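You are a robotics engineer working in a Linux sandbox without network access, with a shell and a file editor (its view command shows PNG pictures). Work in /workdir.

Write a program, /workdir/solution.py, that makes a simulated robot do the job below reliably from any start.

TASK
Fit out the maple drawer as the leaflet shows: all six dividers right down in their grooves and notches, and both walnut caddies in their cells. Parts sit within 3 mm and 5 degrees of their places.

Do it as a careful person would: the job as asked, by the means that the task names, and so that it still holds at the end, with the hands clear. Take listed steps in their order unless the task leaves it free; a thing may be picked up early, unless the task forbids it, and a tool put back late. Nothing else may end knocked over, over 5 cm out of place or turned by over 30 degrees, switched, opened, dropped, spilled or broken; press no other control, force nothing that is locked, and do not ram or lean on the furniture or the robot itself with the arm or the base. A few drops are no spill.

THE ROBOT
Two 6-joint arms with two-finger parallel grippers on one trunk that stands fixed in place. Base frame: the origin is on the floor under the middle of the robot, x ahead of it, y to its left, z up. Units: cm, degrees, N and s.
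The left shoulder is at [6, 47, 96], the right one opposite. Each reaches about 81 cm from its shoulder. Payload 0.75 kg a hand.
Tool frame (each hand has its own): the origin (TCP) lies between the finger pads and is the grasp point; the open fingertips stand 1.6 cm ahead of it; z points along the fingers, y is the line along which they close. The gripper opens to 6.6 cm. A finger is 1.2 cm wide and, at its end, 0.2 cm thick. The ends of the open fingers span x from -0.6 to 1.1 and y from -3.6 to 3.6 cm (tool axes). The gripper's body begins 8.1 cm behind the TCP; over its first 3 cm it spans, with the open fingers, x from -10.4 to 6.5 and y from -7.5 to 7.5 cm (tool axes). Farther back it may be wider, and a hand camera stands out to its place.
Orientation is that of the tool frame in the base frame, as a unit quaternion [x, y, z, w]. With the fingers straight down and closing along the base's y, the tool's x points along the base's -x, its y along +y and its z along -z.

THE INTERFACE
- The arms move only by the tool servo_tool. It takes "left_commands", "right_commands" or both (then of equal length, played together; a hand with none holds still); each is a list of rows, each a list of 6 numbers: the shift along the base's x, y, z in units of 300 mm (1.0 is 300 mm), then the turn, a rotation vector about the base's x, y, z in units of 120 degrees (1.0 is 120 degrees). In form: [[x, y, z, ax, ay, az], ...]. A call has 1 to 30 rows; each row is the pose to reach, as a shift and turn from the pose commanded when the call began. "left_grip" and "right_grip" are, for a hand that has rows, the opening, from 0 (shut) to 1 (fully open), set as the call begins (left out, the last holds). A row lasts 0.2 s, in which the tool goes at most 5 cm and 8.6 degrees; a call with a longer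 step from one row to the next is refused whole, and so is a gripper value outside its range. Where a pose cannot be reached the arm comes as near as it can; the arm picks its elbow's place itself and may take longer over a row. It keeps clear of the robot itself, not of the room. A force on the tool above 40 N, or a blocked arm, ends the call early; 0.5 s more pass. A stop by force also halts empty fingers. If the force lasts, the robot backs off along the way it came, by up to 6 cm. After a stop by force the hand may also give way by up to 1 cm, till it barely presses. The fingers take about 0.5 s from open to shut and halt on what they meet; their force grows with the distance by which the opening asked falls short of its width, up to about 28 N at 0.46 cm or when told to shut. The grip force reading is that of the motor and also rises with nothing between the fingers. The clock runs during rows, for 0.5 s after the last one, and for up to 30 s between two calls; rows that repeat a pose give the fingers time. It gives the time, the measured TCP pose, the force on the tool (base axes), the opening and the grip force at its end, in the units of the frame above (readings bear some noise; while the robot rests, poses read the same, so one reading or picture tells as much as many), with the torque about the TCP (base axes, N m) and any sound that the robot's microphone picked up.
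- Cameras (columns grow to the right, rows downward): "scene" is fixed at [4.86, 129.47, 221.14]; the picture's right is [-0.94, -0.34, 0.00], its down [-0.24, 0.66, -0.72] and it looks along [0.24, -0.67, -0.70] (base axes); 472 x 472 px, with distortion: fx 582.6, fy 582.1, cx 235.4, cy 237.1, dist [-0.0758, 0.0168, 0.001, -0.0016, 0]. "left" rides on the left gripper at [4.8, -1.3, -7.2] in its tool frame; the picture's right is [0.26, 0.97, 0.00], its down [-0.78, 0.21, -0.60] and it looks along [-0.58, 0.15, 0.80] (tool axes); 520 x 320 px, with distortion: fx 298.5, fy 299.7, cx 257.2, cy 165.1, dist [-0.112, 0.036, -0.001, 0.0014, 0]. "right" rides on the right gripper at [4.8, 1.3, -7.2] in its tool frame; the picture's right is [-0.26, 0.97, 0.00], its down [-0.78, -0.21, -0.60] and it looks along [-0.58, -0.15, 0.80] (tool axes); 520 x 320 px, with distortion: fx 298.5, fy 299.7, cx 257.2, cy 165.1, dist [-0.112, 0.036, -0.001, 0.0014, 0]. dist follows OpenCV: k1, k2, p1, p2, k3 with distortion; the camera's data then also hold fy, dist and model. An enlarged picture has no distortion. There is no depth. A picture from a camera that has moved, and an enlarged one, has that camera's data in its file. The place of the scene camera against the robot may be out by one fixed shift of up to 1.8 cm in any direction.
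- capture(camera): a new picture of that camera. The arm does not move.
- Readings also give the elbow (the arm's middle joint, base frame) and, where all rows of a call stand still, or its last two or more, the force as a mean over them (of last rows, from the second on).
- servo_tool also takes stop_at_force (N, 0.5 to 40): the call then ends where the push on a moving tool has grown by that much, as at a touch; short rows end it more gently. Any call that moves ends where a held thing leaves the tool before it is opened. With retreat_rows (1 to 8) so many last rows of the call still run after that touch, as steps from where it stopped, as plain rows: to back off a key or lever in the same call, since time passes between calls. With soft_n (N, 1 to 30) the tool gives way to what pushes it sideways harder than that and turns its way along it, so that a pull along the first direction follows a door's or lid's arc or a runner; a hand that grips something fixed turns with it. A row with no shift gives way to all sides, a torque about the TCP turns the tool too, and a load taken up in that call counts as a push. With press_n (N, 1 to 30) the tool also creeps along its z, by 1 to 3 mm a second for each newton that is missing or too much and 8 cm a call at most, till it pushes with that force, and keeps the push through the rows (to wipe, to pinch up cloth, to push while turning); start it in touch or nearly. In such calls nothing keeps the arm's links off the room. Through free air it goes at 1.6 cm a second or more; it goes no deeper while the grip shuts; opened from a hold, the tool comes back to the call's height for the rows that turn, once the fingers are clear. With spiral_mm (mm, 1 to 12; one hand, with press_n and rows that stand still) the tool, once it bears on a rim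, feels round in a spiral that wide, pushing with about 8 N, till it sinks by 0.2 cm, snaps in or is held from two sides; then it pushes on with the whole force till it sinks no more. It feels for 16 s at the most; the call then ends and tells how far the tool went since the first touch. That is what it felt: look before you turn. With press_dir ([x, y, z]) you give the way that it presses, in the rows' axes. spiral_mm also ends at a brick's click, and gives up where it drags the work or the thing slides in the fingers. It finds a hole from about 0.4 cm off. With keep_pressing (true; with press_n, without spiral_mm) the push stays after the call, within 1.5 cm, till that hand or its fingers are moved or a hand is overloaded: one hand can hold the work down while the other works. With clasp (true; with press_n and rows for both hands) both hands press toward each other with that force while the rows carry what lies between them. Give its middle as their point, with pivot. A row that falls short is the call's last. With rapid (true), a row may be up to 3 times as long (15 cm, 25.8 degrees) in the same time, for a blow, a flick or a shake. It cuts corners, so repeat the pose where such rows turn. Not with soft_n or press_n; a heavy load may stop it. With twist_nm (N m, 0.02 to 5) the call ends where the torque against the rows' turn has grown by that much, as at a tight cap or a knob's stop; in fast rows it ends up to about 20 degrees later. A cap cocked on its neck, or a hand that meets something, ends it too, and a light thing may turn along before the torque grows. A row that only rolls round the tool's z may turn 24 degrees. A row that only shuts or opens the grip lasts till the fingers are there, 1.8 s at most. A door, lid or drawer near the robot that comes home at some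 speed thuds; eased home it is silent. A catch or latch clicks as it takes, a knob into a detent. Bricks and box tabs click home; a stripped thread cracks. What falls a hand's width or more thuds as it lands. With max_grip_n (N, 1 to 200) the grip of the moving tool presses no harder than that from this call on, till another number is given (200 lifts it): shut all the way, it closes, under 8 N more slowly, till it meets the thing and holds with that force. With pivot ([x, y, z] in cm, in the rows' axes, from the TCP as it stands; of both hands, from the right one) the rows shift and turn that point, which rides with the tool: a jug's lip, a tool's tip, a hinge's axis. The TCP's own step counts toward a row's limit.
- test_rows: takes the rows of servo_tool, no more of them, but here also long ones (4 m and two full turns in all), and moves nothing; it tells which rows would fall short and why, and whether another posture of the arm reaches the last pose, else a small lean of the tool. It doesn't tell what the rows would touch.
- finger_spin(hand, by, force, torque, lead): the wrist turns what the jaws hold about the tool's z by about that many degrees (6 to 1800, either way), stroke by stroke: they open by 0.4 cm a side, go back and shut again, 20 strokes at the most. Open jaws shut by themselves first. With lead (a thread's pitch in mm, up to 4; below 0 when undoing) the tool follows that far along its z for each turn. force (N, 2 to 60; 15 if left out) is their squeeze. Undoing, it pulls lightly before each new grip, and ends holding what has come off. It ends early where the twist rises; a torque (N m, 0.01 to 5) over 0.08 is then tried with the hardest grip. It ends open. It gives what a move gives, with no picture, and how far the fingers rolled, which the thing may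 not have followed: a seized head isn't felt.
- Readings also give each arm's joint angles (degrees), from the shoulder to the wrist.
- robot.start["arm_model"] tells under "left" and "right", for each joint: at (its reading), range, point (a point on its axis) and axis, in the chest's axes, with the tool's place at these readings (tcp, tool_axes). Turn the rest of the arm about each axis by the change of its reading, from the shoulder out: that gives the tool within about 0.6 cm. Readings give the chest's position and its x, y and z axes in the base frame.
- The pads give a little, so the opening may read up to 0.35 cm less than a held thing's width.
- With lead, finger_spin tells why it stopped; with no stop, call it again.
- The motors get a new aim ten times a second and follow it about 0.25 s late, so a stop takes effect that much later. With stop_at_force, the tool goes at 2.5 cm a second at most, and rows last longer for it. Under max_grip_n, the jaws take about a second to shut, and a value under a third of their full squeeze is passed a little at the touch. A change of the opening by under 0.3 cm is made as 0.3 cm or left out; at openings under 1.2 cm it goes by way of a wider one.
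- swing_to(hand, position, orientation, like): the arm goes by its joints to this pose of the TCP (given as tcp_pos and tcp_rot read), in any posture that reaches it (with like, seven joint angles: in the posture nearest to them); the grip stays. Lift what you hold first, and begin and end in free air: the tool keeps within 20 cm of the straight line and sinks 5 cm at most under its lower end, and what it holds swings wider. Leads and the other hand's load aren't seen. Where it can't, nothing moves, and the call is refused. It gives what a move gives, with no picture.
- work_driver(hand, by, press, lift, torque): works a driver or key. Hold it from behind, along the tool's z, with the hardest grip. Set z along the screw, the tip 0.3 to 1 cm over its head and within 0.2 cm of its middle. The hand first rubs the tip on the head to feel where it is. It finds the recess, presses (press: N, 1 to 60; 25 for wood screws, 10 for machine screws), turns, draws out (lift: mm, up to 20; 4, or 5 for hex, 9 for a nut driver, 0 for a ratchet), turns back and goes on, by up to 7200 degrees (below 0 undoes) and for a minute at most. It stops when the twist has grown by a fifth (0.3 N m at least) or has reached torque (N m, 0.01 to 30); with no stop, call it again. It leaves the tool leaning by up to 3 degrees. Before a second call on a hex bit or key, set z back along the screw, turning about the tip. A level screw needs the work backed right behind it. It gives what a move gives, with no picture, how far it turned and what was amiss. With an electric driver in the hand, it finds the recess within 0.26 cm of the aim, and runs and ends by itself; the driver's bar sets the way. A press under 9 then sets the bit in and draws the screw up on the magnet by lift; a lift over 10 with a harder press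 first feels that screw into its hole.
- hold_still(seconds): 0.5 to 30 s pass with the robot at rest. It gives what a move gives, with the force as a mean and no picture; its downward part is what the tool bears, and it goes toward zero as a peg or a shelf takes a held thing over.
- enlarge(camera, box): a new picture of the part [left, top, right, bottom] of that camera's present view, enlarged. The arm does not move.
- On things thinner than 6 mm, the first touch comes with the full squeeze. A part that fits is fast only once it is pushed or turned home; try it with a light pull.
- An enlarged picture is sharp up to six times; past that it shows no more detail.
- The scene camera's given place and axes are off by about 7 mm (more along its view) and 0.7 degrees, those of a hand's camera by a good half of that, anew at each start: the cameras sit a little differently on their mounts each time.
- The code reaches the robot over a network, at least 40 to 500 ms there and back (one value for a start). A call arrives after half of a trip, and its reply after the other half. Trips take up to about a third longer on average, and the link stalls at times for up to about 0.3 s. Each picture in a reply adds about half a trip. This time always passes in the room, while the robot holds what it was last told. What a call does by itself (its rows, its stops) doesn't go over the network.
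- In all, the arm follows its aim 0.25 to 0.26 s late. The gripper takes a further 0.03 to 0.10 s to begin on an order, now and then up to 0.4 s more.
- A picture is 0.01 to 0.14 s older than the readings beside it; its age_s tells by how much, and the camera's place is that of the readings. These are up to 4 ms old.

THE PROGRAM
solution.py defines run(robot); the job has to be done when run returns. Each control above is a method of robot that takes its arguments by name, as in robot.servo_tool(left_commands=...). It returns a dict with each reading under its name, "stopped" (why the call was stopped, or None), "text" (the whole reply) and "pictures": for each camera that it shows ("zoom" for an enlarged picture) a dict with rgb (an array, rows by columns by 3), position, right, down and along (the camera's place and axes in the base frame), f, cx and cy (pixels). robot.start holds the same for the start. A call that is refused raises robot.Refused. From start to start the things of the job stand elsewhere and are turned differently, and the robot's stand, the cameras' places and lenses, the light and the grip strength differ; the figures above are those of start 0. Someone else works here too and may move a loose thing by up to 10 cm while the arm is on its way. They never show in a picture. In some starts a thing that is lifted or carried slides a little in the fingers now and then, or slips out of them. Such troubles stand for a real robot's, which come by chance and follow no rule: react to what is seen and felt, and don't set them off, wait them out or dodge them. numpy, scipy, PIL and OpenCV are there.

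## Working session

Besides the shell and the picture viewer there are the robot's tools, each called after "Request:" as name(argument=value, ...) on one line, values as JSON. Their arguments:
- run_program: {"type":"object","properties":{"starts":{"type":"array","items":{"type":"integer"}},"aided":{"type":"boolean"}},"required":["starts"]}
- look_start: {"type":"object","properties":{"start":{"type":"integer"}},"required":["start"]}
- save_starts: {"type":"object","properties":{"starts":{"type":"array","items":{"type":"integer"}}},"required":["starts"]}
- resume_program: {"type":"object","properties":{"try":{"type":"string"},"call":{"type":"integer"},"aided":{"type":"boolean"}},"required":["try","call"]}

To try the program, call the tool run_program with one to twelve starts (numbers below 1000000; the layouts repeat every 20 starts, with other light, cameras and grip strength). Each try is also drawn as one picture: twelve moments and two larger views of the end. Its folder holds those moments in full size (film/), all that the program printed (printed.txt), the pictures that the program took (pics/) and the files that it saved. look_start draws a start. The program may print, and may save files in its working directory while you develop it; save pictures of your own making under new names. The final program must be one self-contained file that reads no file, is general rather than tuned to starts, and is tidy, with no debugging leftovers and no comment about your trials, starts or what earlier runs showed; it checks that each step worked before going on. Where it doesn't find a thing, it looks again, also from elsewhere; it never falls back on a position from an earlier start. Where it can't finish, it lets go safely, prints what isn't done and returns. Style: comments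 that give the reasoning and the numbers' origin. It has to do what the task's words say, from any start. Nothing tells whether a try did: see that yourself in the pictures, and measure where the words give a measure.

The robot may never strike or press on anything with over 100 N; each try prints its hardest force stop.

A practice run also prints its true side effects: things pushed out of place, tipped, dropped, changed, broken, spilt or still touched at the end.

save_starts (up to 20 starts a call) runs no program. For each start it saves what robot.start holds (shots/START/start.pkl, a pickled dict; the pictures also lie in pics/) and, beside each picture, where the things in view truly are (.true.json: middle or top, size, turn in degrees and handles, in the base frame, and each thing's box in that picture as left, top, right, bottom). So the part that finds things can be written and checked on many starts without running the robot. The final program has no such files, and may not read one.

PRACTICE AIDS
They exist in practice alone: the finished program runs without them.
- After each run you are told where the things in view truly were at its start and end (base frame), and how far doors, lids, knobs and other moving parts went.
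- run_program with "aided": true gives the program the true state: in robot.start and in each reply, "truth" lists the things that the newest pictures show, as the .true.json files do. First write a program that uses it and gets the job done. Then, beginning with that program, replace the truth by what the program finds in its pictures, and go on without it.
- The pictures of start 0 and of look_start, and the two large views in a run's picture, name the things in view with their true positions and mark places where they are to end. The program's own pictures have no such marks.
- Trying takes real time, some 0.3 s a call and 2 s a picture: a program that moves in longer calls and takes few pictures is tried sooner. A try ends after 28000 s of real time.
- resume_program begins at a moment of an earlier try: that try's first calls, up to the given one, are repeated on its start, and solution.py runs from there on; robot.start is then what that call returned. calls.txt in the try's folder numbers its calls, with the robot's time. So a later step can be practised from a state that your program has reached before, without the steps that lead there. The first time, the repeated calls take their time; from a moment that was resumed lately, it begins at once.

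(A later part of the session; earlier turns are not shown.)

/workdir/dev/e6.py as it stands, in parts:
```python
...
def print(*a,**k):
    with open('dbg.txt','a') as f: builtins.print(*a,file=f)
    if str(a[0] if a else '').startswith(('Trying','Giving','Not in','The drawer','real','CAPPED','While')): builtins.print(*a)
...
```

```bash
cd /workdir; grep -v '^   colour' runs/019_start21/dbg.txt | sed -n '/checkpoint 6/,/checkpoint 7/p' | cut -c1-200 | head -60; echo; grep -v '^   colour' runs/019_start6/dbg.txt | sed -n '/checkpoint 7/,$p' | cut -c1-200 | head -40; cat runs/019_start21/calls.txt | sed -n '436,462p' | cut -c1-150; ls runs/019_start21/pics | head
```

```text
checkpoint 6 at call 436
caddy cost 6.3 left [0.4 0.  4.6] [ 0.  0. -1.] 0.8 [-4.1  5.1  5.6] 436
  look 224 call 438 left f273 blur 1 cad:0.81/145 0.1s
  look 225 call 440 left f273 blur 1 cad:0.74/190 0.1s
   opening 0.68 [ 0.41  0.04  0.07  0.03 -0.02 -0.06]
   flips [ -78. -100.  -54.  -54.]
Trying again: the caddy is held another way round.
   flips [ -46.  -85. -106.  -55.]
  look 226 call 454 right f584 blur 2 dra:0.76/180 two:0.81/109 fou:0.79/95 cro:0.73/25 cro:0.82/62 sho:0.77/28 cad!:0.45/95 0.6s
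  look 227 call 455 scene f2266 blur 0 dra:0.78/259 two:0.84/76 fou:0.79/52 cro:0.83/128 cro:0.81/44 sho:0.87/20 cad!:0.78/9 cad!:0.36/92 0.7s
  look 228 call 456 left f273 blur 1 dra:0.66/81 two:0.77/58 fou!:0.07/5 cro:0.54/46 cro:0.78/47 sho!:0.66/9 cad!:0.38/143 0.4s
  look 229 call 457 right f588 blur 0 dra:0.76/172 two:0.82/104 fou:0.80/93 cro:0.70/27 cro:0.84/62 sho:0.81/27 cad!:0.33/101 0.6s
  look 230 call 458 scene f2290 blur 0 dra:0.76/258 two:0.83/74 fou:0.77/53 cro:0.79/135 cro:0.80/44 sho:0.84/21 cad!:0.87/8 cad!:0.25/91 0.6s
  look 231 call 459 left f273 blur 0 dra:0.64/84 two:0.78/63 fou!:0.02/3 cro:0.55/45 cro:0.82/41 sho!:0.66/9 cad!:0.35/135 0.5s
  look 232 call 462 right f591 blur 2 dra:0.78/178 two:0.80/66 fou:0.76/130 cro:0.72/35 cro:0.81/78 sho:0.84/16 sho!:0.84/1 cad!:0.30/88 0.6s
  look 233 call 463 scene f2290 blur 0 dra:0.74/267 two:0.84/74 fou:0.78/52 cro:0.83/124 cro:0.80/44 sho:0.87/19 cad!:0.87/8 cad!:0.37/82 0.6s
  look 234 call 464 left f273 blur 0 dra:0.66/95 two:0.77/67 fou!:0.10/6 cro!:0.50/53 cro:0.79/51 sho!:0.77/9 cad!:0.40/136 0.4s
  look 235 call 467 right f551 blur 2 dra:0.78/197 two:0.85/101 fou:0.74/67 cro:0.67/31 cro:0.82/42 sho:0.77/26 cad!:0.40/77 0.5s
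  look 236 call 468 scene f2290 blur 0 dra:0.76/265 two:0.83/74 fou:0.78/52 cro:0.82/128 cro:0.80/44 sho:0.85/20 cad!:0.87/8 cad!:0.22/97 0.6s
  look 237 call 469 left f273 blur 0 dra:0.65/97 two:0.78/65 fou!:0.01/5 cro!:0.50/56 cro:0.79/49 sho!:0.76/9 cad:0.52/124 0.4s
Trying again: the caddy is not seen in the fingers.
  look 238 call 477 left f273 blur 1 dra:0.77/289 two:0.79/80 fou:0.60/120 cro:0.58/99 cro:0.77/38 sho:0.70/63 sho:0.78/24 0.1s
  look 239 call 479 right f273 blur 1 dra:0.79/247 two:0.73/55 fou:0.59/72 cro:0.50/76 cro!:0.81/6 sho:0.66/34 cad:0.80/49 0.1s
  look 240 call 480 scene f999 blur 0 dra:0.75/493 two:0.82/91 fou:0.67/78 cro:0.64/80 cro:0.84/102 sho:0.52/22 sho:0.68/47 cad:0.66/48 0.2s
   edges 94 3 of 3 [36.66  3.16 83.75] xyz [-0.21  0.25 61.24] [ 21. -27. -19.  92. -27.   3. -38.  94. -26.   1. -38.  91. -25.   2. -38.  91. -23.   3. -36.  93.  93.  92.  91.  79.]
   truth [37.6, 3.3, 83.6] 151.0 0 [80.8, 86.4] rec 3 drawer [40.5  -1.73 75.83]
caddy cost 0.3 right [0.39 0.   4.7 ] [ 0.26  0.   -0.97] 0.8 [  9.35 -10.35   0.6 ] 480
  look 241 call 483 right f273 blur 1 dra:0.78/237 two:0.86/100 fou:0.85/16 cro:0.86/30 cro:0.75/20 sho!:0.87/8 cad:0.83/113 0.3s
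  look 242 call 485 right f273 blur 1 dra:0.76/186 two:0.84/95 fou!:0.86/11 cro!:0.57/1 cro!:0.86/2 sho:0.86/30 cad:0.72/187 0.1s
   opening 0.68 [ 0.14 -2.12 -0.5  -0.42  0.12  0.14]
   flips [ 25. -48.  14. -99.]
  look 243 call 495 left f517 blur 2 dra:0.69/103 two:0.77/120 cro:0.72/75 cad:0.68/142 0.3s
  look 244 call 496 scene f2294 blur 0 dra:0.63/158 two:0.80/146 cro:0.75/36 cro:0.81/63 cad:0.54/132 0.1s
  look 245 call 497 right f273 blur 1 dra:0.74/60 two!:0.46/1 cad:0.70/142 0.1s
  look 246 call 499 left f551 blur 1 dra:0.64/95 two:0.73/112 cro:0.75/80 cad:0.61/145 0.1s
  look 247 call 500 scene f2294 blur 0 dra:0.62/159 two:0.81/128 cro:0.70/18 cro:0.80/56 cad:0.58/114 0.1s
  look 248 call 501 right f273 blur 1 dra:0.71/75 two!:0.76/9 cad:0.75/127 0.1s
@@ h  63.5 miss [0.  0.2 0.5] lean 13.2 [0.16 4.68] [50.8, -11.9, 85.0] 90.0 0 [82.2, 87.8]
  look 249 call 503 left f589 blur 1 dra:0.64/95 two:0.71/114 cro:0.76/86 cad:0.66/137 0.3s
  look 250 call 504 scene f2272 blur 0 dra:0.62/170 two:0.80/114 cro:0.77/33 cro:0.81/57 cad:0.67/91 0.1s
  look 251 call 505 right f273 blur 1 dra:0.72/79 two:0.71/14 cad:0.75/124 0.1s
@@ h  54.0 miss [ 0.6 -1.1 -1.4] lean 13.3 [0.17 4.68] [50.8, -12.0, 83.9] 90.0 0 [81.1, 86.7]
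  look 252 call 507 left f629 blur 1 dra:0.65/102 two:0.71/117 cro:0.77/90 cad:0.67/124 0.3s
  look 253 call 508 scene f2294 blur 0 dra:0.59/196 two:0.79/100 cro:0.74/39 cro:0.82/57 cad:0.67/77 0.1s
  look 254 call 509 right f273 blur 1 dra:0.73/86 two:0.73/23 cad:0.80/109 0.1s
@@ h  43.0 miss [ 0.1 -0.8 -0.4] lean 13.0 [0.17 4.65] [50.8, -11.9, 82.9] 90.0 0 [80.0, 85.7]
  look 255 call 511 left f764 blur 1 dra:0.64/177 two:0.75/143 cro:0.70/116 cad:0.61/97 0.4s
  look 256 call 512 scene f2270 blur 0 dra:0.57/229 two:0.80/87 cro!:0.49/3 cro:0.82/59 cad:0.76/46 0.1s
  look 257 call 513 right f273 blur 1 dra:0.68/102 two:0.83/74 cro:0.71/22 cad:0.82/89 0.1s
@@ h  10.0 miss [0.1 0.3 0.2] lean 13.5 [0.18 4.68] [50.8, -11.8, 79.7] 90.0 0 [76.9, 82.5]
  look 258 call 515 left f829 blur 1 dra:0.69/135 two:0.76/137 cro:0.69/125 cad:0.63/60 0.3s
  look 259 call 516 scene f2268 blur 0 dra:0.58/227 two:0.78/90 cro!:0.57/4 cro:0.81/60 cad:0.78/14 0.1s
  look 260 call 517 right f273 blur 1 dra:0.61/80 two:0.84/99 cro:0.82/36 cad:0.59/58 0.1s
@@ h   1.0 miss [-0.2  0.7 -0.4] lean 15.6 [0.19 4.63] [50.9, -11.8, 78.6] 90.0 0 [75.8, 81.5]
  look 261 call 522 left f815 blur 1 dra:0.68/216 two:0.82/169 cro:0.72/126 cad:0.77/170 0.4s
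  look 262 call 523 scene f2268 blur 0 dra:0.59/246 two:0.79/113 cro!:0.74/11 cro:0.82/83 cad:0.76/74 0.1s
  look 263 call 524 right f273 blur 1 dra:0.71/169 two!:0.79/2 cro:0.86/22 cad:0.81/94 0.1s
   left at [ 1.27  0.71 -0.47 -0.    0.57  0.22]
checkpoint 7 at call 524

checkpoint 7 at call 435
caddy cost 0.2 left [0.39 0.   4.53] [-0.17  0.   -0.98] 0.8 [ 9.35 10.35  0.6 ] 435
  look 214 call 438 left f273 blur 1 dra:0.63/31 two!:0.00/1 cad:0.82/219 0.1s
  look 215 call 440 left f273 blur 1 dra!:0.78/10 cad:0.79/253 0.1s
   opening 0.68 [ 0.78 -0.31  1.32 -0.22 -0.45 -0.09]
   flips [ -73.  -70.  -62. -129.]
Trying again: the caddy is held another way round.
   flips [ -56. -138.  -90.  -76.]
  look 216 call 453 right f559 blur 2 dra:0.67/144 two:0.76/48 cro:0.74/29 cad:0.61/158 0.3s
  look 217 call 454 scene f2864 blur 0 dra:0.69/268 two:0.82/94 fou:0.84/16 cro:0.82/55 cro:0.86/33 sho!:0.86/5 cad:0.65/26 cad:0.55/116 0.1s
  look 218 call 455 left f273 blur 1 dra:0.69/114 two:0.77/55 cro!:0.64/4 cro!:0.85/9 cad:0.78/119 0.1s
caddy cost 6.6 right [-0.38  0.    4.74] [-0.34  0.   -0.94] 0.8 [-4.1 -5.1  5.6] 455
   rendezvous 7.182994619700361 4153 [34.29 25.39 95.11]
  look 219 call 461 right f273 blur 1 dra:0.70/121 two:0.81/31 cro!:0.85/9 cad!:0.33/93 0.3s
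  look 220 call 462 right f273 blur 1 dra:0.72/125 two:0.82/32 cro!:0.84/8 cad!:0.32/96 0.3s
Trying again: the caddy is not where it was.
   flips [-35.  15.  39.  17.]
Trying again: the caddy is held another way round.
   flips [ 87. -39.  52. -91.]
  look 221 call 474 right f703 blur 2 dra:0.78/110 two:0.84/75 cro:0.78/20 cad:0.84/191 0.4s
  look 222 call 475 scene f2834 blur 0 dra!:0.48/39 two:0.64/42 fou!:0.87/3 cro:0.74/48 cro:0.52/13 cad:0.84/85 0.1s
  look 223 call 476 left f273 blur 1 dra:0.73/123 two:0.80/60 cro:0.78/25 cro:0.84/47 cad:0.75/60 cad:0.79/172 0.1s
caddy cost 0.0 right [ 0.    0.45 -0.1 ] [0. 0. 1.] 5.6 None 476
   rendezvous 6.915132515580782 4184 [38.35 14.59 99.81]
  look 224 call 480 right f273 blur 1 dra:0.66/96 two:0.75/79 fou:0.82/64 cro:0.79/92 cro:0.83/124 sho:0.76/14 cad:0.72/59 cad:0.84/61 0.3s
   opening 5.46 [-0.14 -0.46 -1.51 -0.07  0.37 -0.26]
   flips [ 13. -42.   0. -93.]
  look 225 call 492 left f607 blur 2 dra:0.77/125 two:0.85/48 cro:0.75/22 cad:0.74/80 cad!:0.33/254 0.5s
  look 226 call 493 scene f2834 blur 0 dra:0.76/112 two:0.84/58 cro:0.82/70 cad:0.71/85 cad:0.74/186 0.3s
  look 227 call 494 right f273 blur 1 dra:0.63/17 two:0.77/49 fou:0.70/38 cro:0.66/20 cro:0.80/70 cad:0.73/19 cad:0.57/64 0.1s
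caddy cost 0.0 left [-0.4  0.   4.6] [ 0.  0. -1.] 0.8 [ 9.35 10.35  0.6 ] 494
   rendezvous 6.9828131632285935 2072 [35.65 20.19 95.28]
  look 228 call 499 left f273 blur 1 dra:0.75/123 two:0.82/58 fou!:0.59/4 cro:0.65/44 cro:0.77/52 sho!:0.69/9 sho!:0.57/9 cad!:0.85/5 cad:0.72/113 0.3s
  look 229 call 501 left f273 blur 1 dra:0.79/110 two:0.83/50 cro!:0.80/10 cro:0.80/50 sho!:0.76/8 sho!:0.80/3 cad:0.64/21 cad:0.75/137 0.4s
   opening 0.71 [ 1.71  0.92  0.14  0.29 -0.25  0.12]
   flips [ 32. -72. -10.  -8.]
  look 230 call 516 right f708 blur 2 dra:0.73/92 two:0.75/78 cro:0.81/68 cad!:0.45/232 0.5s
  look 231 call 517 scene f2861 blur 0 dra:0.70/244 two:0.82/101 fou:0.83/16 cro:0.83/64 cro:0.86/32 sho!:0.75/6 cad:0.62/35 cad:0.56/134 0.4s
  look 232 call 518 left f273 blur 1 dra:0.64/101 two:0.82/45 cro!:0.79/4 cro!:0.87/4 cad:0.79/175 0.1s
  look 233 call 520 right f684 blur 2 dra:0.67/95 two:0.83/104 cro:0.80/87 cad:0.69/161 0.3s
436 621.8 s enlarge
437 643.1 s servo_tool
438 643.1 s enlarge
439 645.9 s servo_tool
440 646.0 s enlarge
441 647.5 s servo_tool
442 650.9 s servo_tool
443 652.3 s servo_tool
444 654.9 s servo_tool
445 657.9 s servo_tool
446 661.5 s servo_tool
447 664.9 s servo_tool
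448 670.8 s servo_tool
449 674.4 s servo_tool
450 674.5 s enlarge
451 674.6 s enlarge
452 676.2 s enlarge
453 676.3 s enlarge
454 676.8 s enlarge
455 677.6 s enlarge
456 678.4 s enlarge
457 679.0 s enlarge
458 679.8 s enlarge
459 680.6 s enlarge
460 686.8 s servo_tool
461 690.8 s servo_tool
462 690.9 s enlarge
000_left.json
000_left.png
000_right.json
000_right.png
000_scene.json
000_scene.png
006_zoom.json
006_zoom.png
007_zoom.json
007_zoom.png
```

```bash
cd /workdir; for s in 47 57 11 24 30 22; do echo == $s; grep -v '^  look\|^   colour\|^@\|review\|^checkpoint' runs/019_start$s/dbg.txt | grep -B3 -A9 'left the fingers\|not where it was' | cut -c1-170 | head -42; done
```

```text
== 47
caddy cost 7.0 right [0.39 0.   4.77] [-0.42  0.   -0.91] 0.8 [-4.1 -5.1  5.6] 566
   rendezvous 3.435563715268475 3695 [38.34 13.44 89.36]
The left arm: stopped in row 10 (left hand): the held thing left the tool; the commanded pose is now the measured one
Trying again: the caddy has left the fingers.
   edges 70 3 of 3 [24.02 46.14 77.44] xyz [  8.71 -12.44 -36.26] [-135.   -3.   -8.   49.  -55.  -54.  -44.   52.  -61.  -84.  -55.   63.  -62.  -49.  -57.   49.  -52.  
   truth [24.6, 46.1, 77.9] 55.0 15 [73.9, 81.9] rec 3 drawer [41.16  8.69 75.3 ]
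caddy cost 1.9 left [0.36 0.   4.43] [-0.42  0.   -0.91] 0.8 [ 9.35 10.35  0.6 ] 577
   opening 0.7 [ 1.74 -0.92  0.73 -0.07 -0.4  -0.19]
   flips [ 27. -52.  13. -44.]
   left at [ 1.06 -0.2  -0.15  0.16 -0.01  0.04]
The drawer is fitted out.
real 1834 cpu 180 calls 651
== 57
short divider cost 1.9 right [-0.35  0.    4.03] [ 0.09  0.   -1.  ] 0.6 [ -7.6 -10.2   0.6] 339
   opening 0.51 [ 0.61  1.02  1.37  0.2  -0.04  0.14]
The right arm: stopped in row 11 (right hand): the held thing left the tool; the commanded pose is now the measured one
Trying again: the short divider has left the fingers.
   edges 56 3 of 3 [ 40.34 -27.71  77.62] xyz [-0.77  0.04 -1.19] [-49. -11.  52.  30.  24.  32.  54.  30.  25.  32.  54.  30.  26.  32.  53.  31.  27.  31.  55.  56.  55
   truth [41.3, -25.5, 77.7] 0.0 0 [75.2, 80.2] rec 3 drawer [41.48 11.3  75.1 ]
short divider cost 1.0 right [-0.35  0.    4.03] [ 0.09  0.   -1.  ] 0.6 [ -7.6 -10.2   0.6] 358
   opening 0.51 [ 1.04 -0.01  0.43  0.17 -0.23 -0.13]
   flips [73. 30. 25. 29.]
   left at [ 0.46 -0.06  0.4  -0.16  0.48 -0.01]
caddy cost 1.7 left [0.36 0.   4.43] [-0.42  0.   -0.91] 0.8 [  9.35 -10.35   0.6 ] 407
   opening 0.69 [ 0.72  0.35 -2.18  0.08  0.11  0.06]
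   flips [ 23. -42.   6. -53.]
== 11
short divider cost 0.0 right [0.4 0.  4. ] [ 0.  0. -1.] 0.6 [-7.6 10.2  0.6] 274
   opening 0.51 [-0.07 -0.15  0.48 -0.07  0.05 -0.04]
The right arm: stopped in row 6 (right hand): the held thing left the tool; the commanded pose is now the measured one
Trying again: the short divider has left the fingers.
   edges 39 3 of 3 [ 38.93 -30.74  75.49] xyz [-89.41  -0.15   0.66] [-89.  -4. -56. -64. -65. -63.  38.  17.   7.   5.  39.  17.   7.   7.  36.  17.   5.  10.  39.  39. 
   truth [38.7, -30.5, 75.5] 1.0 90 [75.2, 75.8] rec 3 drawer [36.85 -6.78 75.18]
short divider cost 4.3 right [ 1.9  -1.15  2.5 ] [0. 1. 0.] 5.0 None 295
   opening 4.88 [ 2.5   0.73  2.58  0.29 -0.35 -0.29]
The right arm: stopped in row 9 (right hand): the held thing left the tool; the commanded pose is now the measured one
Trying again: the short divider has left the fingers.
   edges 66 3 of 3 [ 40.13 -30.31  76.08] xyz [-90.42  -7.65   1.89] [-90.  -8.  66.  25.  20.  24.  63.  25.  19.  22.  63.  24.  21.  22.  64.  24.  22.  21.  65.  64. 
   truth [39.8, -30.0, 76.1] 2.0 90 [75.2, 77.1] rec 4 drawer [36.87 -6.81 75.17]
short divider cost 2.8 right [ 2.3  -0.98  2.5 ] [-0.26  0.97  0.  ] 5.0 None 314
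   opening 4.88 [ 0.72  0.75  0.39  0.01 -0.04  0.03]
   flips [40. 27.  7. 25.]
short divider cost 0.3 left [-1.85  0.    4.  ] [ 0.  0. -1.] 0.6 [-7.6 10.2  0.6] 330
   rendezvous 3.7337779181389124 3991 [38.75 -5.25 86.5 ]
   opening 0.51 [ 1.85 -0.59 -0.14 -0.14 -0.08 -0.07]
   flips [69. 24. 38. 29.]
--
   flips [ 38. -35.  12. -71.]
caddy cost 4.0 right [0.31 0.   4.86] [ 0.64  0.   -0.77] 0.8 [ 9.35 10.35  0.6 ] 564
   rendezvous 5.311506117405238 3004 [40.59 -9.9  91.66]
Trying again: the caddy is not where it was.
   flips [-15.  12.  43. -80.]
Trying again: the caddy is held another way round.
   flips [   5. -156.  -42.   -5.]
caddy cost 0.2 right [ 0.    0.45 -0.1 ] [0. 0. 1.] 5.6 None 580
   rendezvous 7.0658744752436 2986 [ 40.8  -17.47  96.45]
   opening 5.46 [ 0.97  0.61  0.67 -0.04 -0.31 -0.25]
   flips [ 40. -28.  13. -29.]
caddy cost 0.3 left [-0.36  0.    4.67] [ 0.17  0.   -0.98] 0.8 [ 9.35 10.35  0.6 ] 600
   rendezvous 7.1242816534300015 3956 [ 40.49 -15.6   97.45]
--
   flips [ 28. -65.  14. -63.]
caddy cost 4.1 right [-0.31  0.    4.86] [-0.64  0.   -0.77] 0.8 [ 9.35 10.35  0.6 ] 626
   rendezvous 5.821414685709251 2997 [ 32.37 -14.26  95.03]
Trying again: the caddy is not where it was.
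   flips [ -7. -54.  33. -11.]
Trying again: the caddy is held another way round.
   flips [  40.  -11.   36. -122.]
caddy cost 0.2 right [ 0.    0.45 -0.1 ] [0. 0. 1.] 5.6 None 643
== 24
caddy cost 0.0 left [0.4 0.  4.6] [ 0.  0. -1.] 0.8 [ 9.35 10.35  0.6 ] 451
   opening 0.7 [-0.14 -0.37 -0.38 -0.11  0.34 -0.01]
The left arm: stopped in row 5 (left hand): the held thing left the tool; the commanded pose is now the measured one
Trying again: the caddy has left the fingers.
   edges 74 3 of 3 [38.78 33.95 77.61] xyz [-0.32  0.05 48.14] [-75.  -8. -11.  74. -52. -41. -58.  74. -57. -44. -46.  74. -51. -43. -57.  72. -55. -43. -57.  71.  71.  
   truth [38.7, 34.2, 78.0] -42.0 0 [75.2, 80.8] rec 3 drawer [36.43 -1.72 75.3 ]
caddy cost 0.0 left [0.4 0.  4.6] [ 0.  0. -1.] 0.8 [ 9.35 10.35  0.6 ] 471
   opening 0.7 [ 1.16 -0.    1.31  0.1  -0.18 -0.3 ]
The left arm: stopped in row 7 (left hand): the held thing left the tool; the commanded pose is now the measured one
Trying again: the caddy has left the fingers.
   edges 80 3 of 3 [45.26 21.67 78.82] xyz [-0.47  0.66 34.31] [-118.  -66.  -76.   80.  -24.    7.  -13.   80.  -23.    6.  -21.   80.  -18.    8.   -9.   80.  -20.    9
   truth [45.3, 22.0, 79.2] -55.0 0 [76.4, 82.0] rec 4 drawer [36.41 -1.74 75.31]
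caddy cost 0.0 left [0.4 0.  4.6] [ 0.  0. -1.] 0.8 [ 9.35 10.35  0.6 ] 491
   opening 0.7 [ 0.24 -1.1  -0.35 -0.01 -0.08 -0.06]
   flips [ 45. -22.  20. -60.]
   left at [ 0.47 -0.81 -0.26 -0.06  0.64  0.25]
The drawer is fitted out.
real 1186 cpu 106 calls 543
== 30
   flips [84. 37. 28. 35.]
   left at [-0.14 -0.08  0.19 -0.6   0.18 -0.1 ]
caddy cost 6.2 left [0.4  0.   4.63] [ 0.09  0.   -1.  ] 0.8 [-4.1 -5.1  5.6] 408
Trying again: the caddy is not where it was.
   edges 114 3 of 3 [41.71 38.06 77.52] xyz [ -0.05  -0.15 -28.57] [-195.   -1.   -8.  114.  -36.   -7.  -42.  114.  -35.   -7.  -39.  114.  -35.   -6.  -40.  114.  -34. 
   truth [42.0, 38.7, 78.0] -118.0 0 [75.2, 80.8] rec 4 drawer [35.57  2.99 75.12]
caddy cost 6.2 left [0.4  0.   4.63] [ 0.09  0.   -1.  ] 0.8 [-4.1 -5.1  5.6] 417
   opening 0.7 [-0.32 -0.92  1.12 -0.17 -0.08 -0.01]
The left arm: stopped in row 7 (left hand): the held thing left the tool; the commanded pose is now the measured one
Trying again: the caddy has left the fingers.
   edges 67 3 of 3 [44.14 26.03 78.62] xyz [ -0.22   0.24 -41.78] [-130.  -18.  -26.   66.  -22.  -15.  -29.   59.  -32.  -14.  -32.   67.  -28.  -15.  -30.   66.  -27.  
   truth [44.7, 26.7, 79.2] -131.0 0 [76.4, 82.0] rec 5 drawer [35.61  3.01 75.11]
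caddy cost 6.2 left [0.4  0.   4.63] [ 0.09  0.   -1.  ] 0.8 [-4.1 -5.1  5.6] 439
   opening 0.7 [ 1.28 -0.39  0.54 -0.14 -0.17 -0.09]
   flips [ 38. -86.   0. -82.]
   left at [ 0.68  0.46  0.13 -0.1   0.09  0.31]
caddy cost 0.0 right [-0.4   0.    4.63] [-0.09  0.   -1.  ] 0.8 [  9.35 -10.35   0.6 ] 472
   opening 0.7 [ 1.53 -0.33 -1.66 -0.06 -0.11 -0.16]
   flips [ 45. -37.  36. -40.]
== 22
   flips [76. 22. 29. 27.]
   left at [ 0.38  0.13  0.46 -0.19  0.36 -0.01]
caddy cost 2.1 left [-0.4  0.   4.4] [-0.5   0.   -0.87] 0.8 [  9.35 -10.35   0.6 ] 430
Trying again: the caddy is not where it was.
   edges 100 3 of 3 [36.93 36.44 77.49] xyz [ -0.26   0.06 -29.94] [-182.   -2.   -8.   97.  -17.  -19.  -35.  100.  -30.  -20.  -35.  100.  -31.  -20.  -34.   99.  -30. 
   truth [36.1, 36.4, 78.0] 60.0 0 [75.2, 80.8] rec 3 drawer [37.26  8.47 75.15]
caddy cost 2.1 left [-0.4  0.   4.4] [-0.5   0.   -0.87] 0.8 [  9.35 -10.35   0.6 ] 441
   opening 0.69 [0.08 0.31 1.28 0.1  0.06 0.16]
   flips [ 37. -25.  21. -63.]
The left arm: stopped in row 4 (left hand): the force on the tool changed by as much as was asked; the commanded pose now lies on the row's line, as far along as the tool
The left arm: stopped in row 6 (left hand): the force on the tool changed by as much as was asked; the commanded pose now lies on the row's line, as far along as the tool
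The left arm: stopped in row 6 (left hand): the force on the tool changed by as much as was asked; the commanded pose now lies on the row's line, as far along as the tool
   left at [ 0.68 -0.78  0.18  0.26  0.16  0.18]
```

```bash
cd /workdir; grep -v '^  look\|^   colour\|review' runs/019_start22/dbg.txt | sed -n '/checkpoint 6/,$p' | cut -c1-170 | head -60; grep -c 'stopped in row' runs/019_*/dbg.txt; grep -h 'far miss\|swing refused' runs/019_*/dbg.txt | head -20; cat runs/019_start22/printed.txt
```

```text
checkpoint 6 at call 430
caddy cost 2.1 left [-0.4  0.   4.4] [-0.5   0.   -0.87] 0.8 [  9.35 -10.35   0.6 ] 430
Trying again: the caddy is not where it was.
   edges 100 3 of 3 [36.93 36.44 77.49] xyz [ -0.26   0.06 -29.94] [-182.   -2.   -8.   97.  -17.  -19.  -35.  100.  -30.  -20.  -35.  100.  -31.  -20.  -34.   99.  -30. 
   truth [36.1, 36.4, 78.0] 60.0 0 [75.2, 80.8] rec 3 drawer [37.26  8.47 75.15]
caddy cost 2.1 left [-0.4  0.   4.4] [-0.5   0.   -0.87] 0.8 [  9.35 -10.35   0.6 ] 441
   opening 0.69 [0.08 0.31 1.28 0.1  0.06 0.16]
   flips [ 37. -25.  21. -63.]
@@ h  63.5 miss [-0.9  1.1 -2.6] lean -30.1 [-0.47  4.44] [45.8, -1.8, 84.7] -90.0 0 [81.8, 87.5]
@@ h  63.5 miss [0.4 0.3 0.5] lean -30.0 [-0.48  4.44] [45.9, -1.9, 85.0] -90.0 0 [82.2, 87.8]
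@@ h  54.0 miss [-0.9  3.3 -4.9] lean -30.1 [-0.48  4.45] [45.8, -1.6, 83.5] -90.0 1 [80.7, 86.4]
@@ h  54.0 miss [-0.4  0.8 -0.4] lean -30.0 [-0.48  4.45] [45.9, -1.8, 84.0] -90.0 0 [81.1, 86.8]
@@ h  43.0 miss [-1.4  2.3 -1.9] lean -30.0 [-0.48  4.45] [45.8, -1.7, 82.7] -90.0 0 [79.9, 85.6]
@@ h  10.0 miss [-1.   2.1 -1. ] lean -29.9 [-0.48  4.43] [45.8, -1.7, 79.5] -90.0 0 [76.7, 82.3]
@@ h   1.0 miss [-2.2  3.7  2.1] lean -29.9 [-0.5   4.32] [45.7, -1.7, 78.6] -90.0 0 [75.8, 81.5]
@@ h   1.0 miss [0.2 0.6 4.1] lean -29.0 [-0.65  4.07] [46.0, -2.1, 78.6] -90.0 0 [75.8, 81.4]
@@ h   1.0 miss [0.6 0.6 4.4] lean -30.8 [-0.53  4.03] [46.1, -2.2, 78.6] -90.0 0 [75.8, 81.4]
@@ h   1.0 miss [2.8 0.9 4.1] lean -31.0 [-0.43  4.01] [46.1, -2.2, 78.6] -90.0 0 [75.8, 81.4]
@@ h   1.0 miss [-0.4  0.8  4.2] lean -30.5 [-0.8   3.95] [46.1, -2.2, 78.6] -90.0 0 [75.8, 81.4]
@@ h  10.0 miss [-0.7  0.2  0.6] lean -31.1 [-0.54  4.26] [46.0, -2.2, 79.2] -90.0 1 [76.3, 82.0]
@@ h   1.0 miss [-3.6  0.8  5. ] lean -32.8 [-0.8   4.12] [46.1, -2.2, 78.6] -90.0 0 [75.8, 81.4]
@@ h   1.0 miss [-4.1  0.7  4.7] lean -33.6 [-0.85  4.11] [46.1, -2.2, 78.6] -90.0 0 [75.8, 81.4]
The left arm: stopped in row 4 (left hand): the force on the tool changed by as much as was asked; the commanded pose now lies on the row's line, as far along as the tool
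@@ h   1.0 miss [-5.1  1.4  5.5] lean -36.5 [-0.82  4.04] [46.1, -2.2, 78.6] -90.0 0 [75.8, 81.4]
The left arm: stopped in row 6 (left hand): the force on the tool changed by as much as was asked; the commanded pose now lies on the row's line, as far along as the tool
@@ h   1.0 miss [-5.   2.9  5.5] lean -38.2 [-0.78  3.99] [46.0, -2.1, 78.7] -89.0 1 [75.8, 81.6]
The left arm: stopped in row 6 (left hand): the force on the tool changed by as much as was asked; the commanded pose now lies on the row's line, as far along as the tool
@@ h   1.0 miss [-4.1  2.8  3.8] lean -42.1 [-0.55  4.1 ] [46.1, -2.2, 78.6] -90.0 0 [75.8, 81.5]
@@ h  10.0 miss [-0.9 -0.9 -3.5] lean -40.8 [-0.49  4.14] [45.9, -2.2, 79.0] -90.0 4 [76.0, 82.0]
@@ h  10.0 miss [ 1.9 -0.9 -2. ] lean -37.5 [-0.51  4.2 ] [46.0, -2.1, 79.4] -90.0 3 [76.5, 82.4]
@@ h   1.0 miss [ 0.6 -0.8  0.2] lean -37.6 [-0.52  4.18] [46.0, -2.0, 78.7] -90.0 0 [75.9, 81.5]
   left at [ 0.68 -0.78  0.18  0.26  0.16  0.18]
checkpoint 7 at call 551
caddy cost 0.0 left [0.4  0.   4.57] [-0.09  0.   -1.  ] 0.8 [ 9.35 10.35  0.6 ] 551
   opening 0.69 [ 0.04  0.28  1.19  0.04 -0.02  0.12]
   flips [ 38. -14.  20. -57.]
@@ h  63.5 miss [-2.1  1.3 -0.7] lean -5.1 [0.34 4.64] [45.7, 18.9, 84.9] 90.0 0 [82.1, 87.7]
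@@ h  63.5 miss [ 1.4 -0.5  0.3] lean -5.1 [0.34 4.63] [46.0, 18.7, 85.0] 90.0 0 [82.2, 87.8]
@@ h  63.5 miss [ 0.8  0.8 -1.2] lean -5.1 [0.34 4.64] [45.9, 18.8, 84.9] 90.0 0 [82.1, 87.7]
@@ h  63.5 miss [ 2.5 -1.4  1.9] lean -5.1 [0.34 4.64] [46.1, 18.7, 85.2] 90.0 1 [82.3, 88.0]
@@ h  63.5 miss [-0.5 -1.6 -0.7] lean -5.1 [0.34 4.64] [45.8, 18.6, 84.9] 90.0 1 [82.1, 87.8]
@@ h  54.0 miss [ 0.   0.  -1.1] lean -5.0 [0.34 4.65] [45.9, 18.8, 83.9] 90.0 0 [81.1, 86.7]
@@ h  43.0 miss [-1.   0.8 -1.2] lean -4.8 [0.34 4.64] [45.8, 18.9, 82.8] 90.0 0 [80.0, 85.6]
@@ h  10.0 miss [-0.8 -0.  -0.9] lean -4.7 [0.34 4.62] [45.8, 18.8, 79.5] 90.0 1 [76.7, 82.4]
@@ h   1.0 miss [ 0.6  1.3 -0.9] lean -5.0 [0.33 4.63] [45.9, 18.9, 78.7] 90.0 0 [75.8, 81.5]
@@ h   1.0 miss [-1.3 -0.3  1.5] lean -4.8 [0.35 4.62] [45.8, 18.7, 78.9] 90.0 0 [76.0, 81.7]
   left at [-0.75 -0.16 -0.28  0.32  0.32  0.14]
The drawer is fitted out.
real 1469 cpu 111 calls 624
runs/019_start11/dbg.txt:2
runs/019_start17/dbg.txt:0
runs/019_start21/dbg.txt:0
runs/019_start22/dbg.txt:3
runs/019_start24/dbg.txt:2
runs/019_start28/dbg.txt:0
runs/019_start29/dbg.txt:0
runs/019_start30/dbg.txt:1
runs/019_start33/dbg.txt:0
runs/019_start47/dbg.txt:1
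runs/019_start57/dbg.txt:1
runs/019_start6/dbg.txt:0
Trying again: the caddy is not where it was.
The drawer is fitted out.
real 1469 cpu 111 calls 624
```

```bash
cd /workdir; for d in runs/019_*; do echo -n "$d: "; awk '/^checkpoint/{printf "%s ", $5} /^real/{print $6}' $d/dbg.txt; done; cat dev/e8.py; cat dev/cover.py; cat dev/drop.py
```

```text
runs/019_start11: 54 109 160 225 274 419 463 544 869
runs/019_start17: 50 105 155 205 264 347 393 443 496
runs/019_start21: 51 113 166 226 274 381 436 524 587
runs/019_start22: 51 100 150 235 301 386 430 551 624
runs/019_start24: 51 100 150 204 253 313 360 451 543
runs/019_start28: 52 108 158 208 262 341 387 536 599
runs/019_start29: 54 102 159 209 259 358 402 487 543
runs/019_start30: 54 111 160 213 263 351 408 545 617
runs/019_start33: 52 100 149 199 255 375 427 476 538
runs/019_start47: 52 101 153 236 285 441 495 552 651
runs/019_start57: 53 103 157 207 257 339 407 465 538
runs/019_start6: 48 100 150 206 258 344 389 435 574
# practice drops: the fingers are opened part-way along a carry, to have fallen parts to work on
import random
_bring=Handler.bring; _rec=Survey.recognise
def bring(self,arm,above,place):
    part=arm.held; R=DEV['rng']
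    if part not in DEV['dropped'] and self.parts.index(part) in DEV['which']:
        DEV['dropped'].add(part); goal=arm.angles_for(self.carry_to(arm,above)); route=self.route(arm,goal)
        if route:
            pts=np.concatenate([np.linspace(a,b,30) for a,b in zip([arm.q]+route,route)]); share=R.choice([0,R.random(),R.random(),R.random()])
            k=int(share*(len(pts)-1)); print('PRACTICE DROP at',round(share,2))
            if k>2: arm.travel([route[j] for j in range(k//30)]+[pts[k]])
            nxt=pts[min(k+6,len(pts)-1)] if k>2 else arm.q
            T=arm.links.forward(arm.aim)[0]; aims=np.linspace(arm.aim,nxt+arm.lag(nxt,0),6)[1:]; arm.goal=nxt
            arm.send(aims,**{f'{arm.name}_grip':R.choice([0.2,0.3,0.5])}); arm.grip(0); arm.check_grip()
    return _bring(self,arm,above,place)
def recognise(self,part,near,views):
    DEV['r']=DEV.get('r',0)+1
    Saver(open(f"rec_{DEV['r']}.pkl",'wb')).dump(((self,part,near,views,truth_all(self.robot)),0,self.robot.start))
    _rec(self,part,near,views); print('   truth',truth_of(self.robot,part.name,apply(part.pose(),part.shape.middle)),'rec',DEV['r'],'drawer',self.drawer.pose()[:3,3])
def truth_all(robot): return [c[2]['truth'] for c in robot.calls[-8:] if c[2].get('truth')]
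Handler.bring=bring; Survey.recognise=recognise
def main(robot):
    seed=int(1000*abs(robot.start['pictures']['scene']['position'][0]))+int(robot.start['pictures']['scene']['f']*100)
    DEV['rng']=random.Random(seed); DEV['dropped']=set(); DEV['which']=WHICH
    w=Fitter(robot); w.find_kit(); print('kit',unstep(w.board.pose()))
    for a in w.arms: w.calibrate(a)
    w.locate(*w.caddies)
    goals=places()
    for k in range(8):
        checkpoint(w,k)
        if k==6: w.parts[6:]=sorted(w.caddies,key=lambda c:w.plan(c,goals[6])[0])
        w.fit_in(w.parts[k],goals[k])
    for a in w.arms: w.go(a,w.home(a))
WHICH=range(8)
def run(robot):
    rec=Recorder(robot)
    try: main(rec)
    except Trouble as t:
        import traceback; traceback.print_exc(); print('TROUBLE',t)
    finally: rec.save()
from drop import *
cases=pickle.load(open(sys.argv[1],'rb')); G=places(); res=[]
only=[int(a) for a in sys.argv[3:]]
for n,(run,k,E) in enumerate(cases):
    if only and n not in only: continue
    if not np.isfinite(E).all() or abs(E[2,3])>15: continue
    w=up(load(f'../runs/{run}/state_{k}.pkl'))
    if k==6: w.parts[6:]=sorted(w.caddies,key=lambda c:w.plan(c,G[6])[0]) if (run,k) not in DEV else [w.caddies[i] for i in DEV[run,k]]; DEV[run,k]=[w.caddies.index(c) for c in w.parts[6:]]
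    part=w.parts[k]; part.reset(w.drawer,E,spread(.1,1)); seq=[]; t=time.time()
    for a in w.arms: a.links.q=w.home(a)
    for step_ in range(6):
        if not any(a.held for a in w.arms) and w.seat_of(part,G[k]) is not None: seq.append('seated'); break
        c,*m=w.plan(part,G[k])
        if not m: seq.append('NONE'); break
        arm,g,place=m
        if w.other(arm).held:
            q=w.rendezvous(arm,g); w.other(arm).held=None
            if q is None: seq.append('NOMEET'); break
        if g.width>OPEN: part.reset(w.drawer,place,spread(.1,1)); seq.append(f'drag{c:.0f}'); continue
        if place is not None:
            done=any(place is x for x in G[k]); seq.append(f"{'in' if done else 'stand'}{c:.0f}")
            if done: break
            part.reset(w.drawer,place,spread(.1,1)); continue
        part.reset(arm.tool,inv(g.pose),np.zeros(6)); arm.held=part; arm.width=g.width; seq.append(f'hold{g.width:.1f}/{c:.0f}')
    else: seq.append('LOOP')
    print(n,run,k,apply(E,part.shape.middle),Rotation.from_matrix(E[:3,:3]).as_euler('xyz',True).round(),*seq,f'{time.time()-t:.0f}s',flush=True); res.append((n,seq))
pickle.dump(res,open(sys.argv[2],'wb'))
# my own toy physics of the kit (from the model's boxes), to get plausible poses of fallen parts
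from t25 import *
import mujoco, collections
def quat(R): q=Rotation.from_matrix(R).as_quat(); return '%f %f %f %f'%(q[3],*q[:3])
def geoms(shape,extra=''):
    return ''.join('<geom type="box" pos="%f %f %f" size="%f %f %f" density="600" %s/>'%(*(b.mean(0)/100),*((b[1]-b[0])/200),extra) for b in shape.boxes)
def world(others,part):
    s='<mujoco><option timestep="0.001" cone="elliptic"/><default><geom friction="0.5 0.005 0.0001" solref="0.004 1"/></default><worldbody><geom type="plane" size="2 2 .1" pos="0 0 -0.012"/>'
    for shape,P in others: s+='<body pos="%f %f %f" quat="%s">%s</body>'%(*P[:3,3]/100,quat(P[:3,:3]),geoms(shape))
    s+='<body name="p"><freejoint/>%s</body></worldbody></mujoco>'%geoms(part)
    return mujoco.MjModel.from_xml_string(s)
def fall(m,P,v,om):
    d=mujoco.MjData(m); q=Rotation.from_matrix(P[:3,:3]).as_quat(); d.qpos[:]=[*P[:3,3]/100,q[3],*q[:3]]; d.qvel[:]=[*v/100,*om]
    mujoco.mj_step(m,d,2500)
    return pose(Rotation.from_quat([*d.qpos[4:7],d.qpos[3]]).as_matrix(),d.qpos[:3]*100)
def up(w):
    w.misses=collections.Counter()
    for a in w.arms: a.width=0.6; a.aim_known=True
    return w
def ideal(w,k):
    """nominal poses of all but part k, in the drawer's axes"""
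    out=[(SHAPES['board'],pose()),(SHAPES['drawer'],pose())]
    for j,p in enumerate(w.parts):
        if j==k: continue
        P=p.pose_in(w.drawer)
        if j<k: P=min(places()[j],key=lambda g:norm(gap(g,P)[3:]))
        elif j<6: P=pose(p=(0,RACKS[j][1],0))
        else: P=pose(rot(Z,np.arctan2(P[1,0],P[0,0])),(*P[:2,3],0))
        out.append((p.shape,P))
    return out
if __name__=='__main__':
  rng=np.random.default_rng(1); cases=[]; G=places()
  for run in sys.argv[2:]:
    for k in range(8):
        try: w=up(load(f'../runs/{run}/state_{k}.pkl'))
        except FileNotFoundError: continue
        if k==6: w.parts[6:]=sorted(w.caddies,key=lambda c:w.plan(c,G[6])[0])
        part=w.parts[k]; m=world(ideal(w,k),part.shape); start=part.pose_in(w.drawer); legs=[]
        while True:
            c,arm,g,place=w.leg(part,start,G[k]) if legs else w.plan(part,G[k]); legs.append((arm,g,start,place))
            if any(place is x for x in G[k]): break
            start=place
        K=w.drawer.pose()
        for n in range(16):
            arm,g,a,b=legs[n%len(legs)]
            if rng.random()<0.3: P=raised(a,rng.uniform(3,LIFT)); v=np.array([0,0,4.])
            else:
                qa,qb=arm.angles_for(K@raised(a,LIFT)@g.pose,0),arm.angles_for(K@raised(b,max(0,RIM+2.8-b[2,3]))@g.pose,0)
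                t=rng.random(); at=lambda t:raised(inv(K)@arm.tool_at(qa+t*(qb-qa))@inv(g.pose),0)
                P=raised(at(t),rng.choice([0,0,2,4])); v=unit((at(t+.01)-at(t))[:3,3])*rng.uniform(5,22)
            P=P@step(np.r_[0,0,0,rng.normal(size=3)*2*DEG])
            E=fall(m,P,v,rng.normal(size=3)*0.5); cases.append((run,k,E))
            print(run,k,apply(P,part.shape.middle),'->',apply(E,part.shape.middle),Rotation.from_matrix(E[:3,:3]).as_euler('xyz',True).round(),flush=True)
  pickle.dump(cases,open(sys.argv[1],'wb'))
```

```bash
cd /workdir; grep -v '^   colour\|review' runs/019_start22/dbg.txt | sed -n '/checkpoint 6/,$p' | cut -c1-170 | sed -n '30,62p'
```

```text
  look 227 call 473 left f273 blur 1 dra:0.65/99 two!:0.73/2 cad:0.79/120 0.1s
@@ h  54.0 miss [-0.9  3.3 -4.9] lean -30.1 [-0.48  4.45] [45.8, -1.6, 83.5] -90.0 1 [80.7, 86.4]
  look 228 call 475 right f576 blur 0 dra:0.73/262 two:0.85/20 fou:0.82/26 cro:0.81/16 cro:0.84/18 cad:0.78/67 cad:0.70/114 0.4s
  look 229 call 476 scene f2916 blur 0 dra:0.74/170 two:0.80/53 fou:0.84/38 cro:0.80/70 cro:0.77/49 sho:0.84/47 cad:0.75/56 0.1s
  look 230 call 477 left f273 blur 1 dra:0.64/100 two!:0.72/2 cad:0.78/122 0.1s
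@@ h  54.0 miss [-0.4  0.8 -0.4] lean -30.0 [-0.48  4.45] [45.9, -1.8, 84.0] -90.0 0 [81.1, 86.8]
  look 231 call 479 right f588 blur 0 dra:0.74/259 two:0.86/34 fou:0.77/16 cro:0.82/36 cro:0.83/28 sho!:0.64/4 cad:0.75/27 cad:0.71/97 0.4s
  look 232 call 480 scene f2916 blur 0 dra:0.74/174 two:0.82/63 fou:0.82/39 cro:0.77/77 cro:0.77/54 sho:0.82/47 cad:0.72/45 0.1s
  look 233 call 481 left f273 blur 1 dra:0.62/99 two!:0.54/1 cad:0.78/118 0.1s
@@ h  43.0 miss [-1.4  2.3 -1.9] lean -30.0 [-0.48  4.45] [45.8, -1.7, 82.7] -90.0 0 [79.9, 85.6]
  look 234 call 483 right f618 blur 0 dra:0.67/207 two:0.82/41 fou!:0.86/1 cro:0.79/45 cro!:0.53/8 cad:0.80/72 0.3s
  look 235 call 484 scene f2885 blur 0 dra:0.75/197 two:0.84/88 fou:0.77/42 cro:0.78/85 cro:0.73/63 sho:0.81/47 cad:0.80/28 0.1s
  look 236 call 485 left f273 blur 1 dra:0.70/178 two!:0.45/4 cro:0.71/23 cad:0.78/80 0.1s
@@ h  10.0 miss [-1.   2.1 -1. ] lean -29.9 [-0.48  4.43] [45.8, -1.7, 79.5] -90.0 0 [76.7, 82.3]
  look 237 call 487 right f625 blur 0 dra:0.66/204 two:0.78/37 cro:0.85/38 cro:0.72/22 cad:0.72/29 0.3s
  look 238 call 488 scene f2916 blur 0 dra:0.73/201 two:0.83/90 fou:0.68/32 cro:0.79/87 cro:0.78/65 sho:0.79/47 cad:0.64/22 0.1s
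  look 239 call 489 left f273 blur 1 dra:0.62/174 two!:0.04/4 cro!:0.15/31 cad:0.70/64 0.2s
@@ h   1.0 miss [-2.2  3.7  2.1] lean -29.9 [-0.5   4.32] [45.7, -1.7, 78.6] -90.0 0 [75.8, 81.5]
  look 240 call 491 right f616 blur 0 dra:0.70/210 two:0.76/37 cro:0.84/41 cro:0.73/20 cad:0.64/22 0.3s
  look 241 call 492 scene f2916 blur 0 dra:0.73/196 two:0.83/94 fou:0.79/41 cro:0.79/86 cro:0.76/67 sho:0.82/48 cad:0.69/24 0.1s
  look 242 call 493 left f273 blur 1 dra!:0.52/181 two!:0.02/3 cro!:0.04/25 cad!:0.58/71 0.2s
@@ h   1.0 miss [0.2 0.6 4.1] lean -29.0 [-0.65  4.07] [46.0, -2.1, 78.6] -90.0 0 [75.8, 81.4]
  look 243 call 495 right f613 blur 0 dra:0.63/204 two:0.80/39 cro:0.79/42 cro:0.77/23 cad:0.62/26 0.3s
  look 244 call 496 scene f2916 blur 0 dra:0.69/193 two:0.83/96 fou:0.77/43 cro:0.79/87 cro:0.76/70 sho:0.81/48 cad:0.76/19 0.1s
  look 245 call 497 left f273 blur 1 dra!:0.48/178 two!:0.04/4 cro!:0.35/20 cad!:0.39/83 0.1s
@@ h   1.0 miss [0.6 0.6 4.4] lean -30.8 [-0.53  4.03] [46.1, -2.2, 78.6] -90.0 0 [75.8, 81.4]
  look 246 call 499 right f612 blur 0 dra:0.67/205 two:0.81/39 cro:0.77/45 cro:0.81/19 cad:0.67/27 0.3s
  look 247 call 500 scene f2890 blur 0 dra:0.67/195 two:0.82/100 fou:0.73/32 cro:0.79/87 cro:0.76/69 sho:0.81/48 cad:0.73/18 0.2s
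  look 248 call 501 left f273 blur 1 dra!:0.31/161 two!:0.04/5 cro!:0.36/16 cad!:0.66/46 0.2s
@@ h   1.0 miss [2.8 0.9 4.1] lean -31.0 [-0.43  4.01] [46.1, -2.2, 78.6] -90.0 0 [75.8, 81.4]
  look 249 call 503 right f616 blur 0 dra:0.68/208 two:0.86/35 cro:0.81/46 cro:0.77/23 cad:0.63/31 0.3s
  look 250 call 504 scene f2890 blur 0 dra:0.66/201 two:0.83/100 fou:0.76/29 cro:0.79/88 cro:0.75/70 sho:0.80/50 cad:0.79/24 0.1s
  look 251 call 505 left f273 blur 1 dra!:0.48/177 two!:0.02/3 cro!:0.03/26 cad!:0.32/72 0.1s
```

```bash
cd /workdir; cat dev/mont.py; python3 dev/mont.py 3 /tmp/m1.jpg runs/019_start22/v23{4,5,6,7,8,9}.jpg runs/019_start22/v24{0,1,2}.jpg; python3 -c "
from PIL import Image; print(Image.open('/tmp/m1.jpg').size)"
```

```text
import sys,numpy as np
from PIL import Image, ImageDraw
def montage(ims,cols,out,labels=None):
    ims=[Image.fromarray(i) if isinstance(i,np.ndarray) else i for i in ims]
    w=max(i.width for i in ims); h=max(i.height for i in ims)
    W=Image.new('RGB',(w*cols,h*((len(ims)+cols-1)//cols)))
    d=ImageDraw.Draw(W)
    for k,i in enumerate(ims):
        W.paste(i,((k%cols)*w,(k//cols)*h))
        d.text(((k%cols)*w+3,(k//cols)*h+3),str(labels[k] if labels else k),fill=(255,255,0))
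    W.save(out)
if __name__=='__main__':
    montage([Image.open(f) for f in sys.argv[3:]],int(sys.argv[1]),sys.argv[2],[f.split('/')[-1] for f in sys.argv[3:]])
(3120, 2832)
```

View /tmp/m1.jpg

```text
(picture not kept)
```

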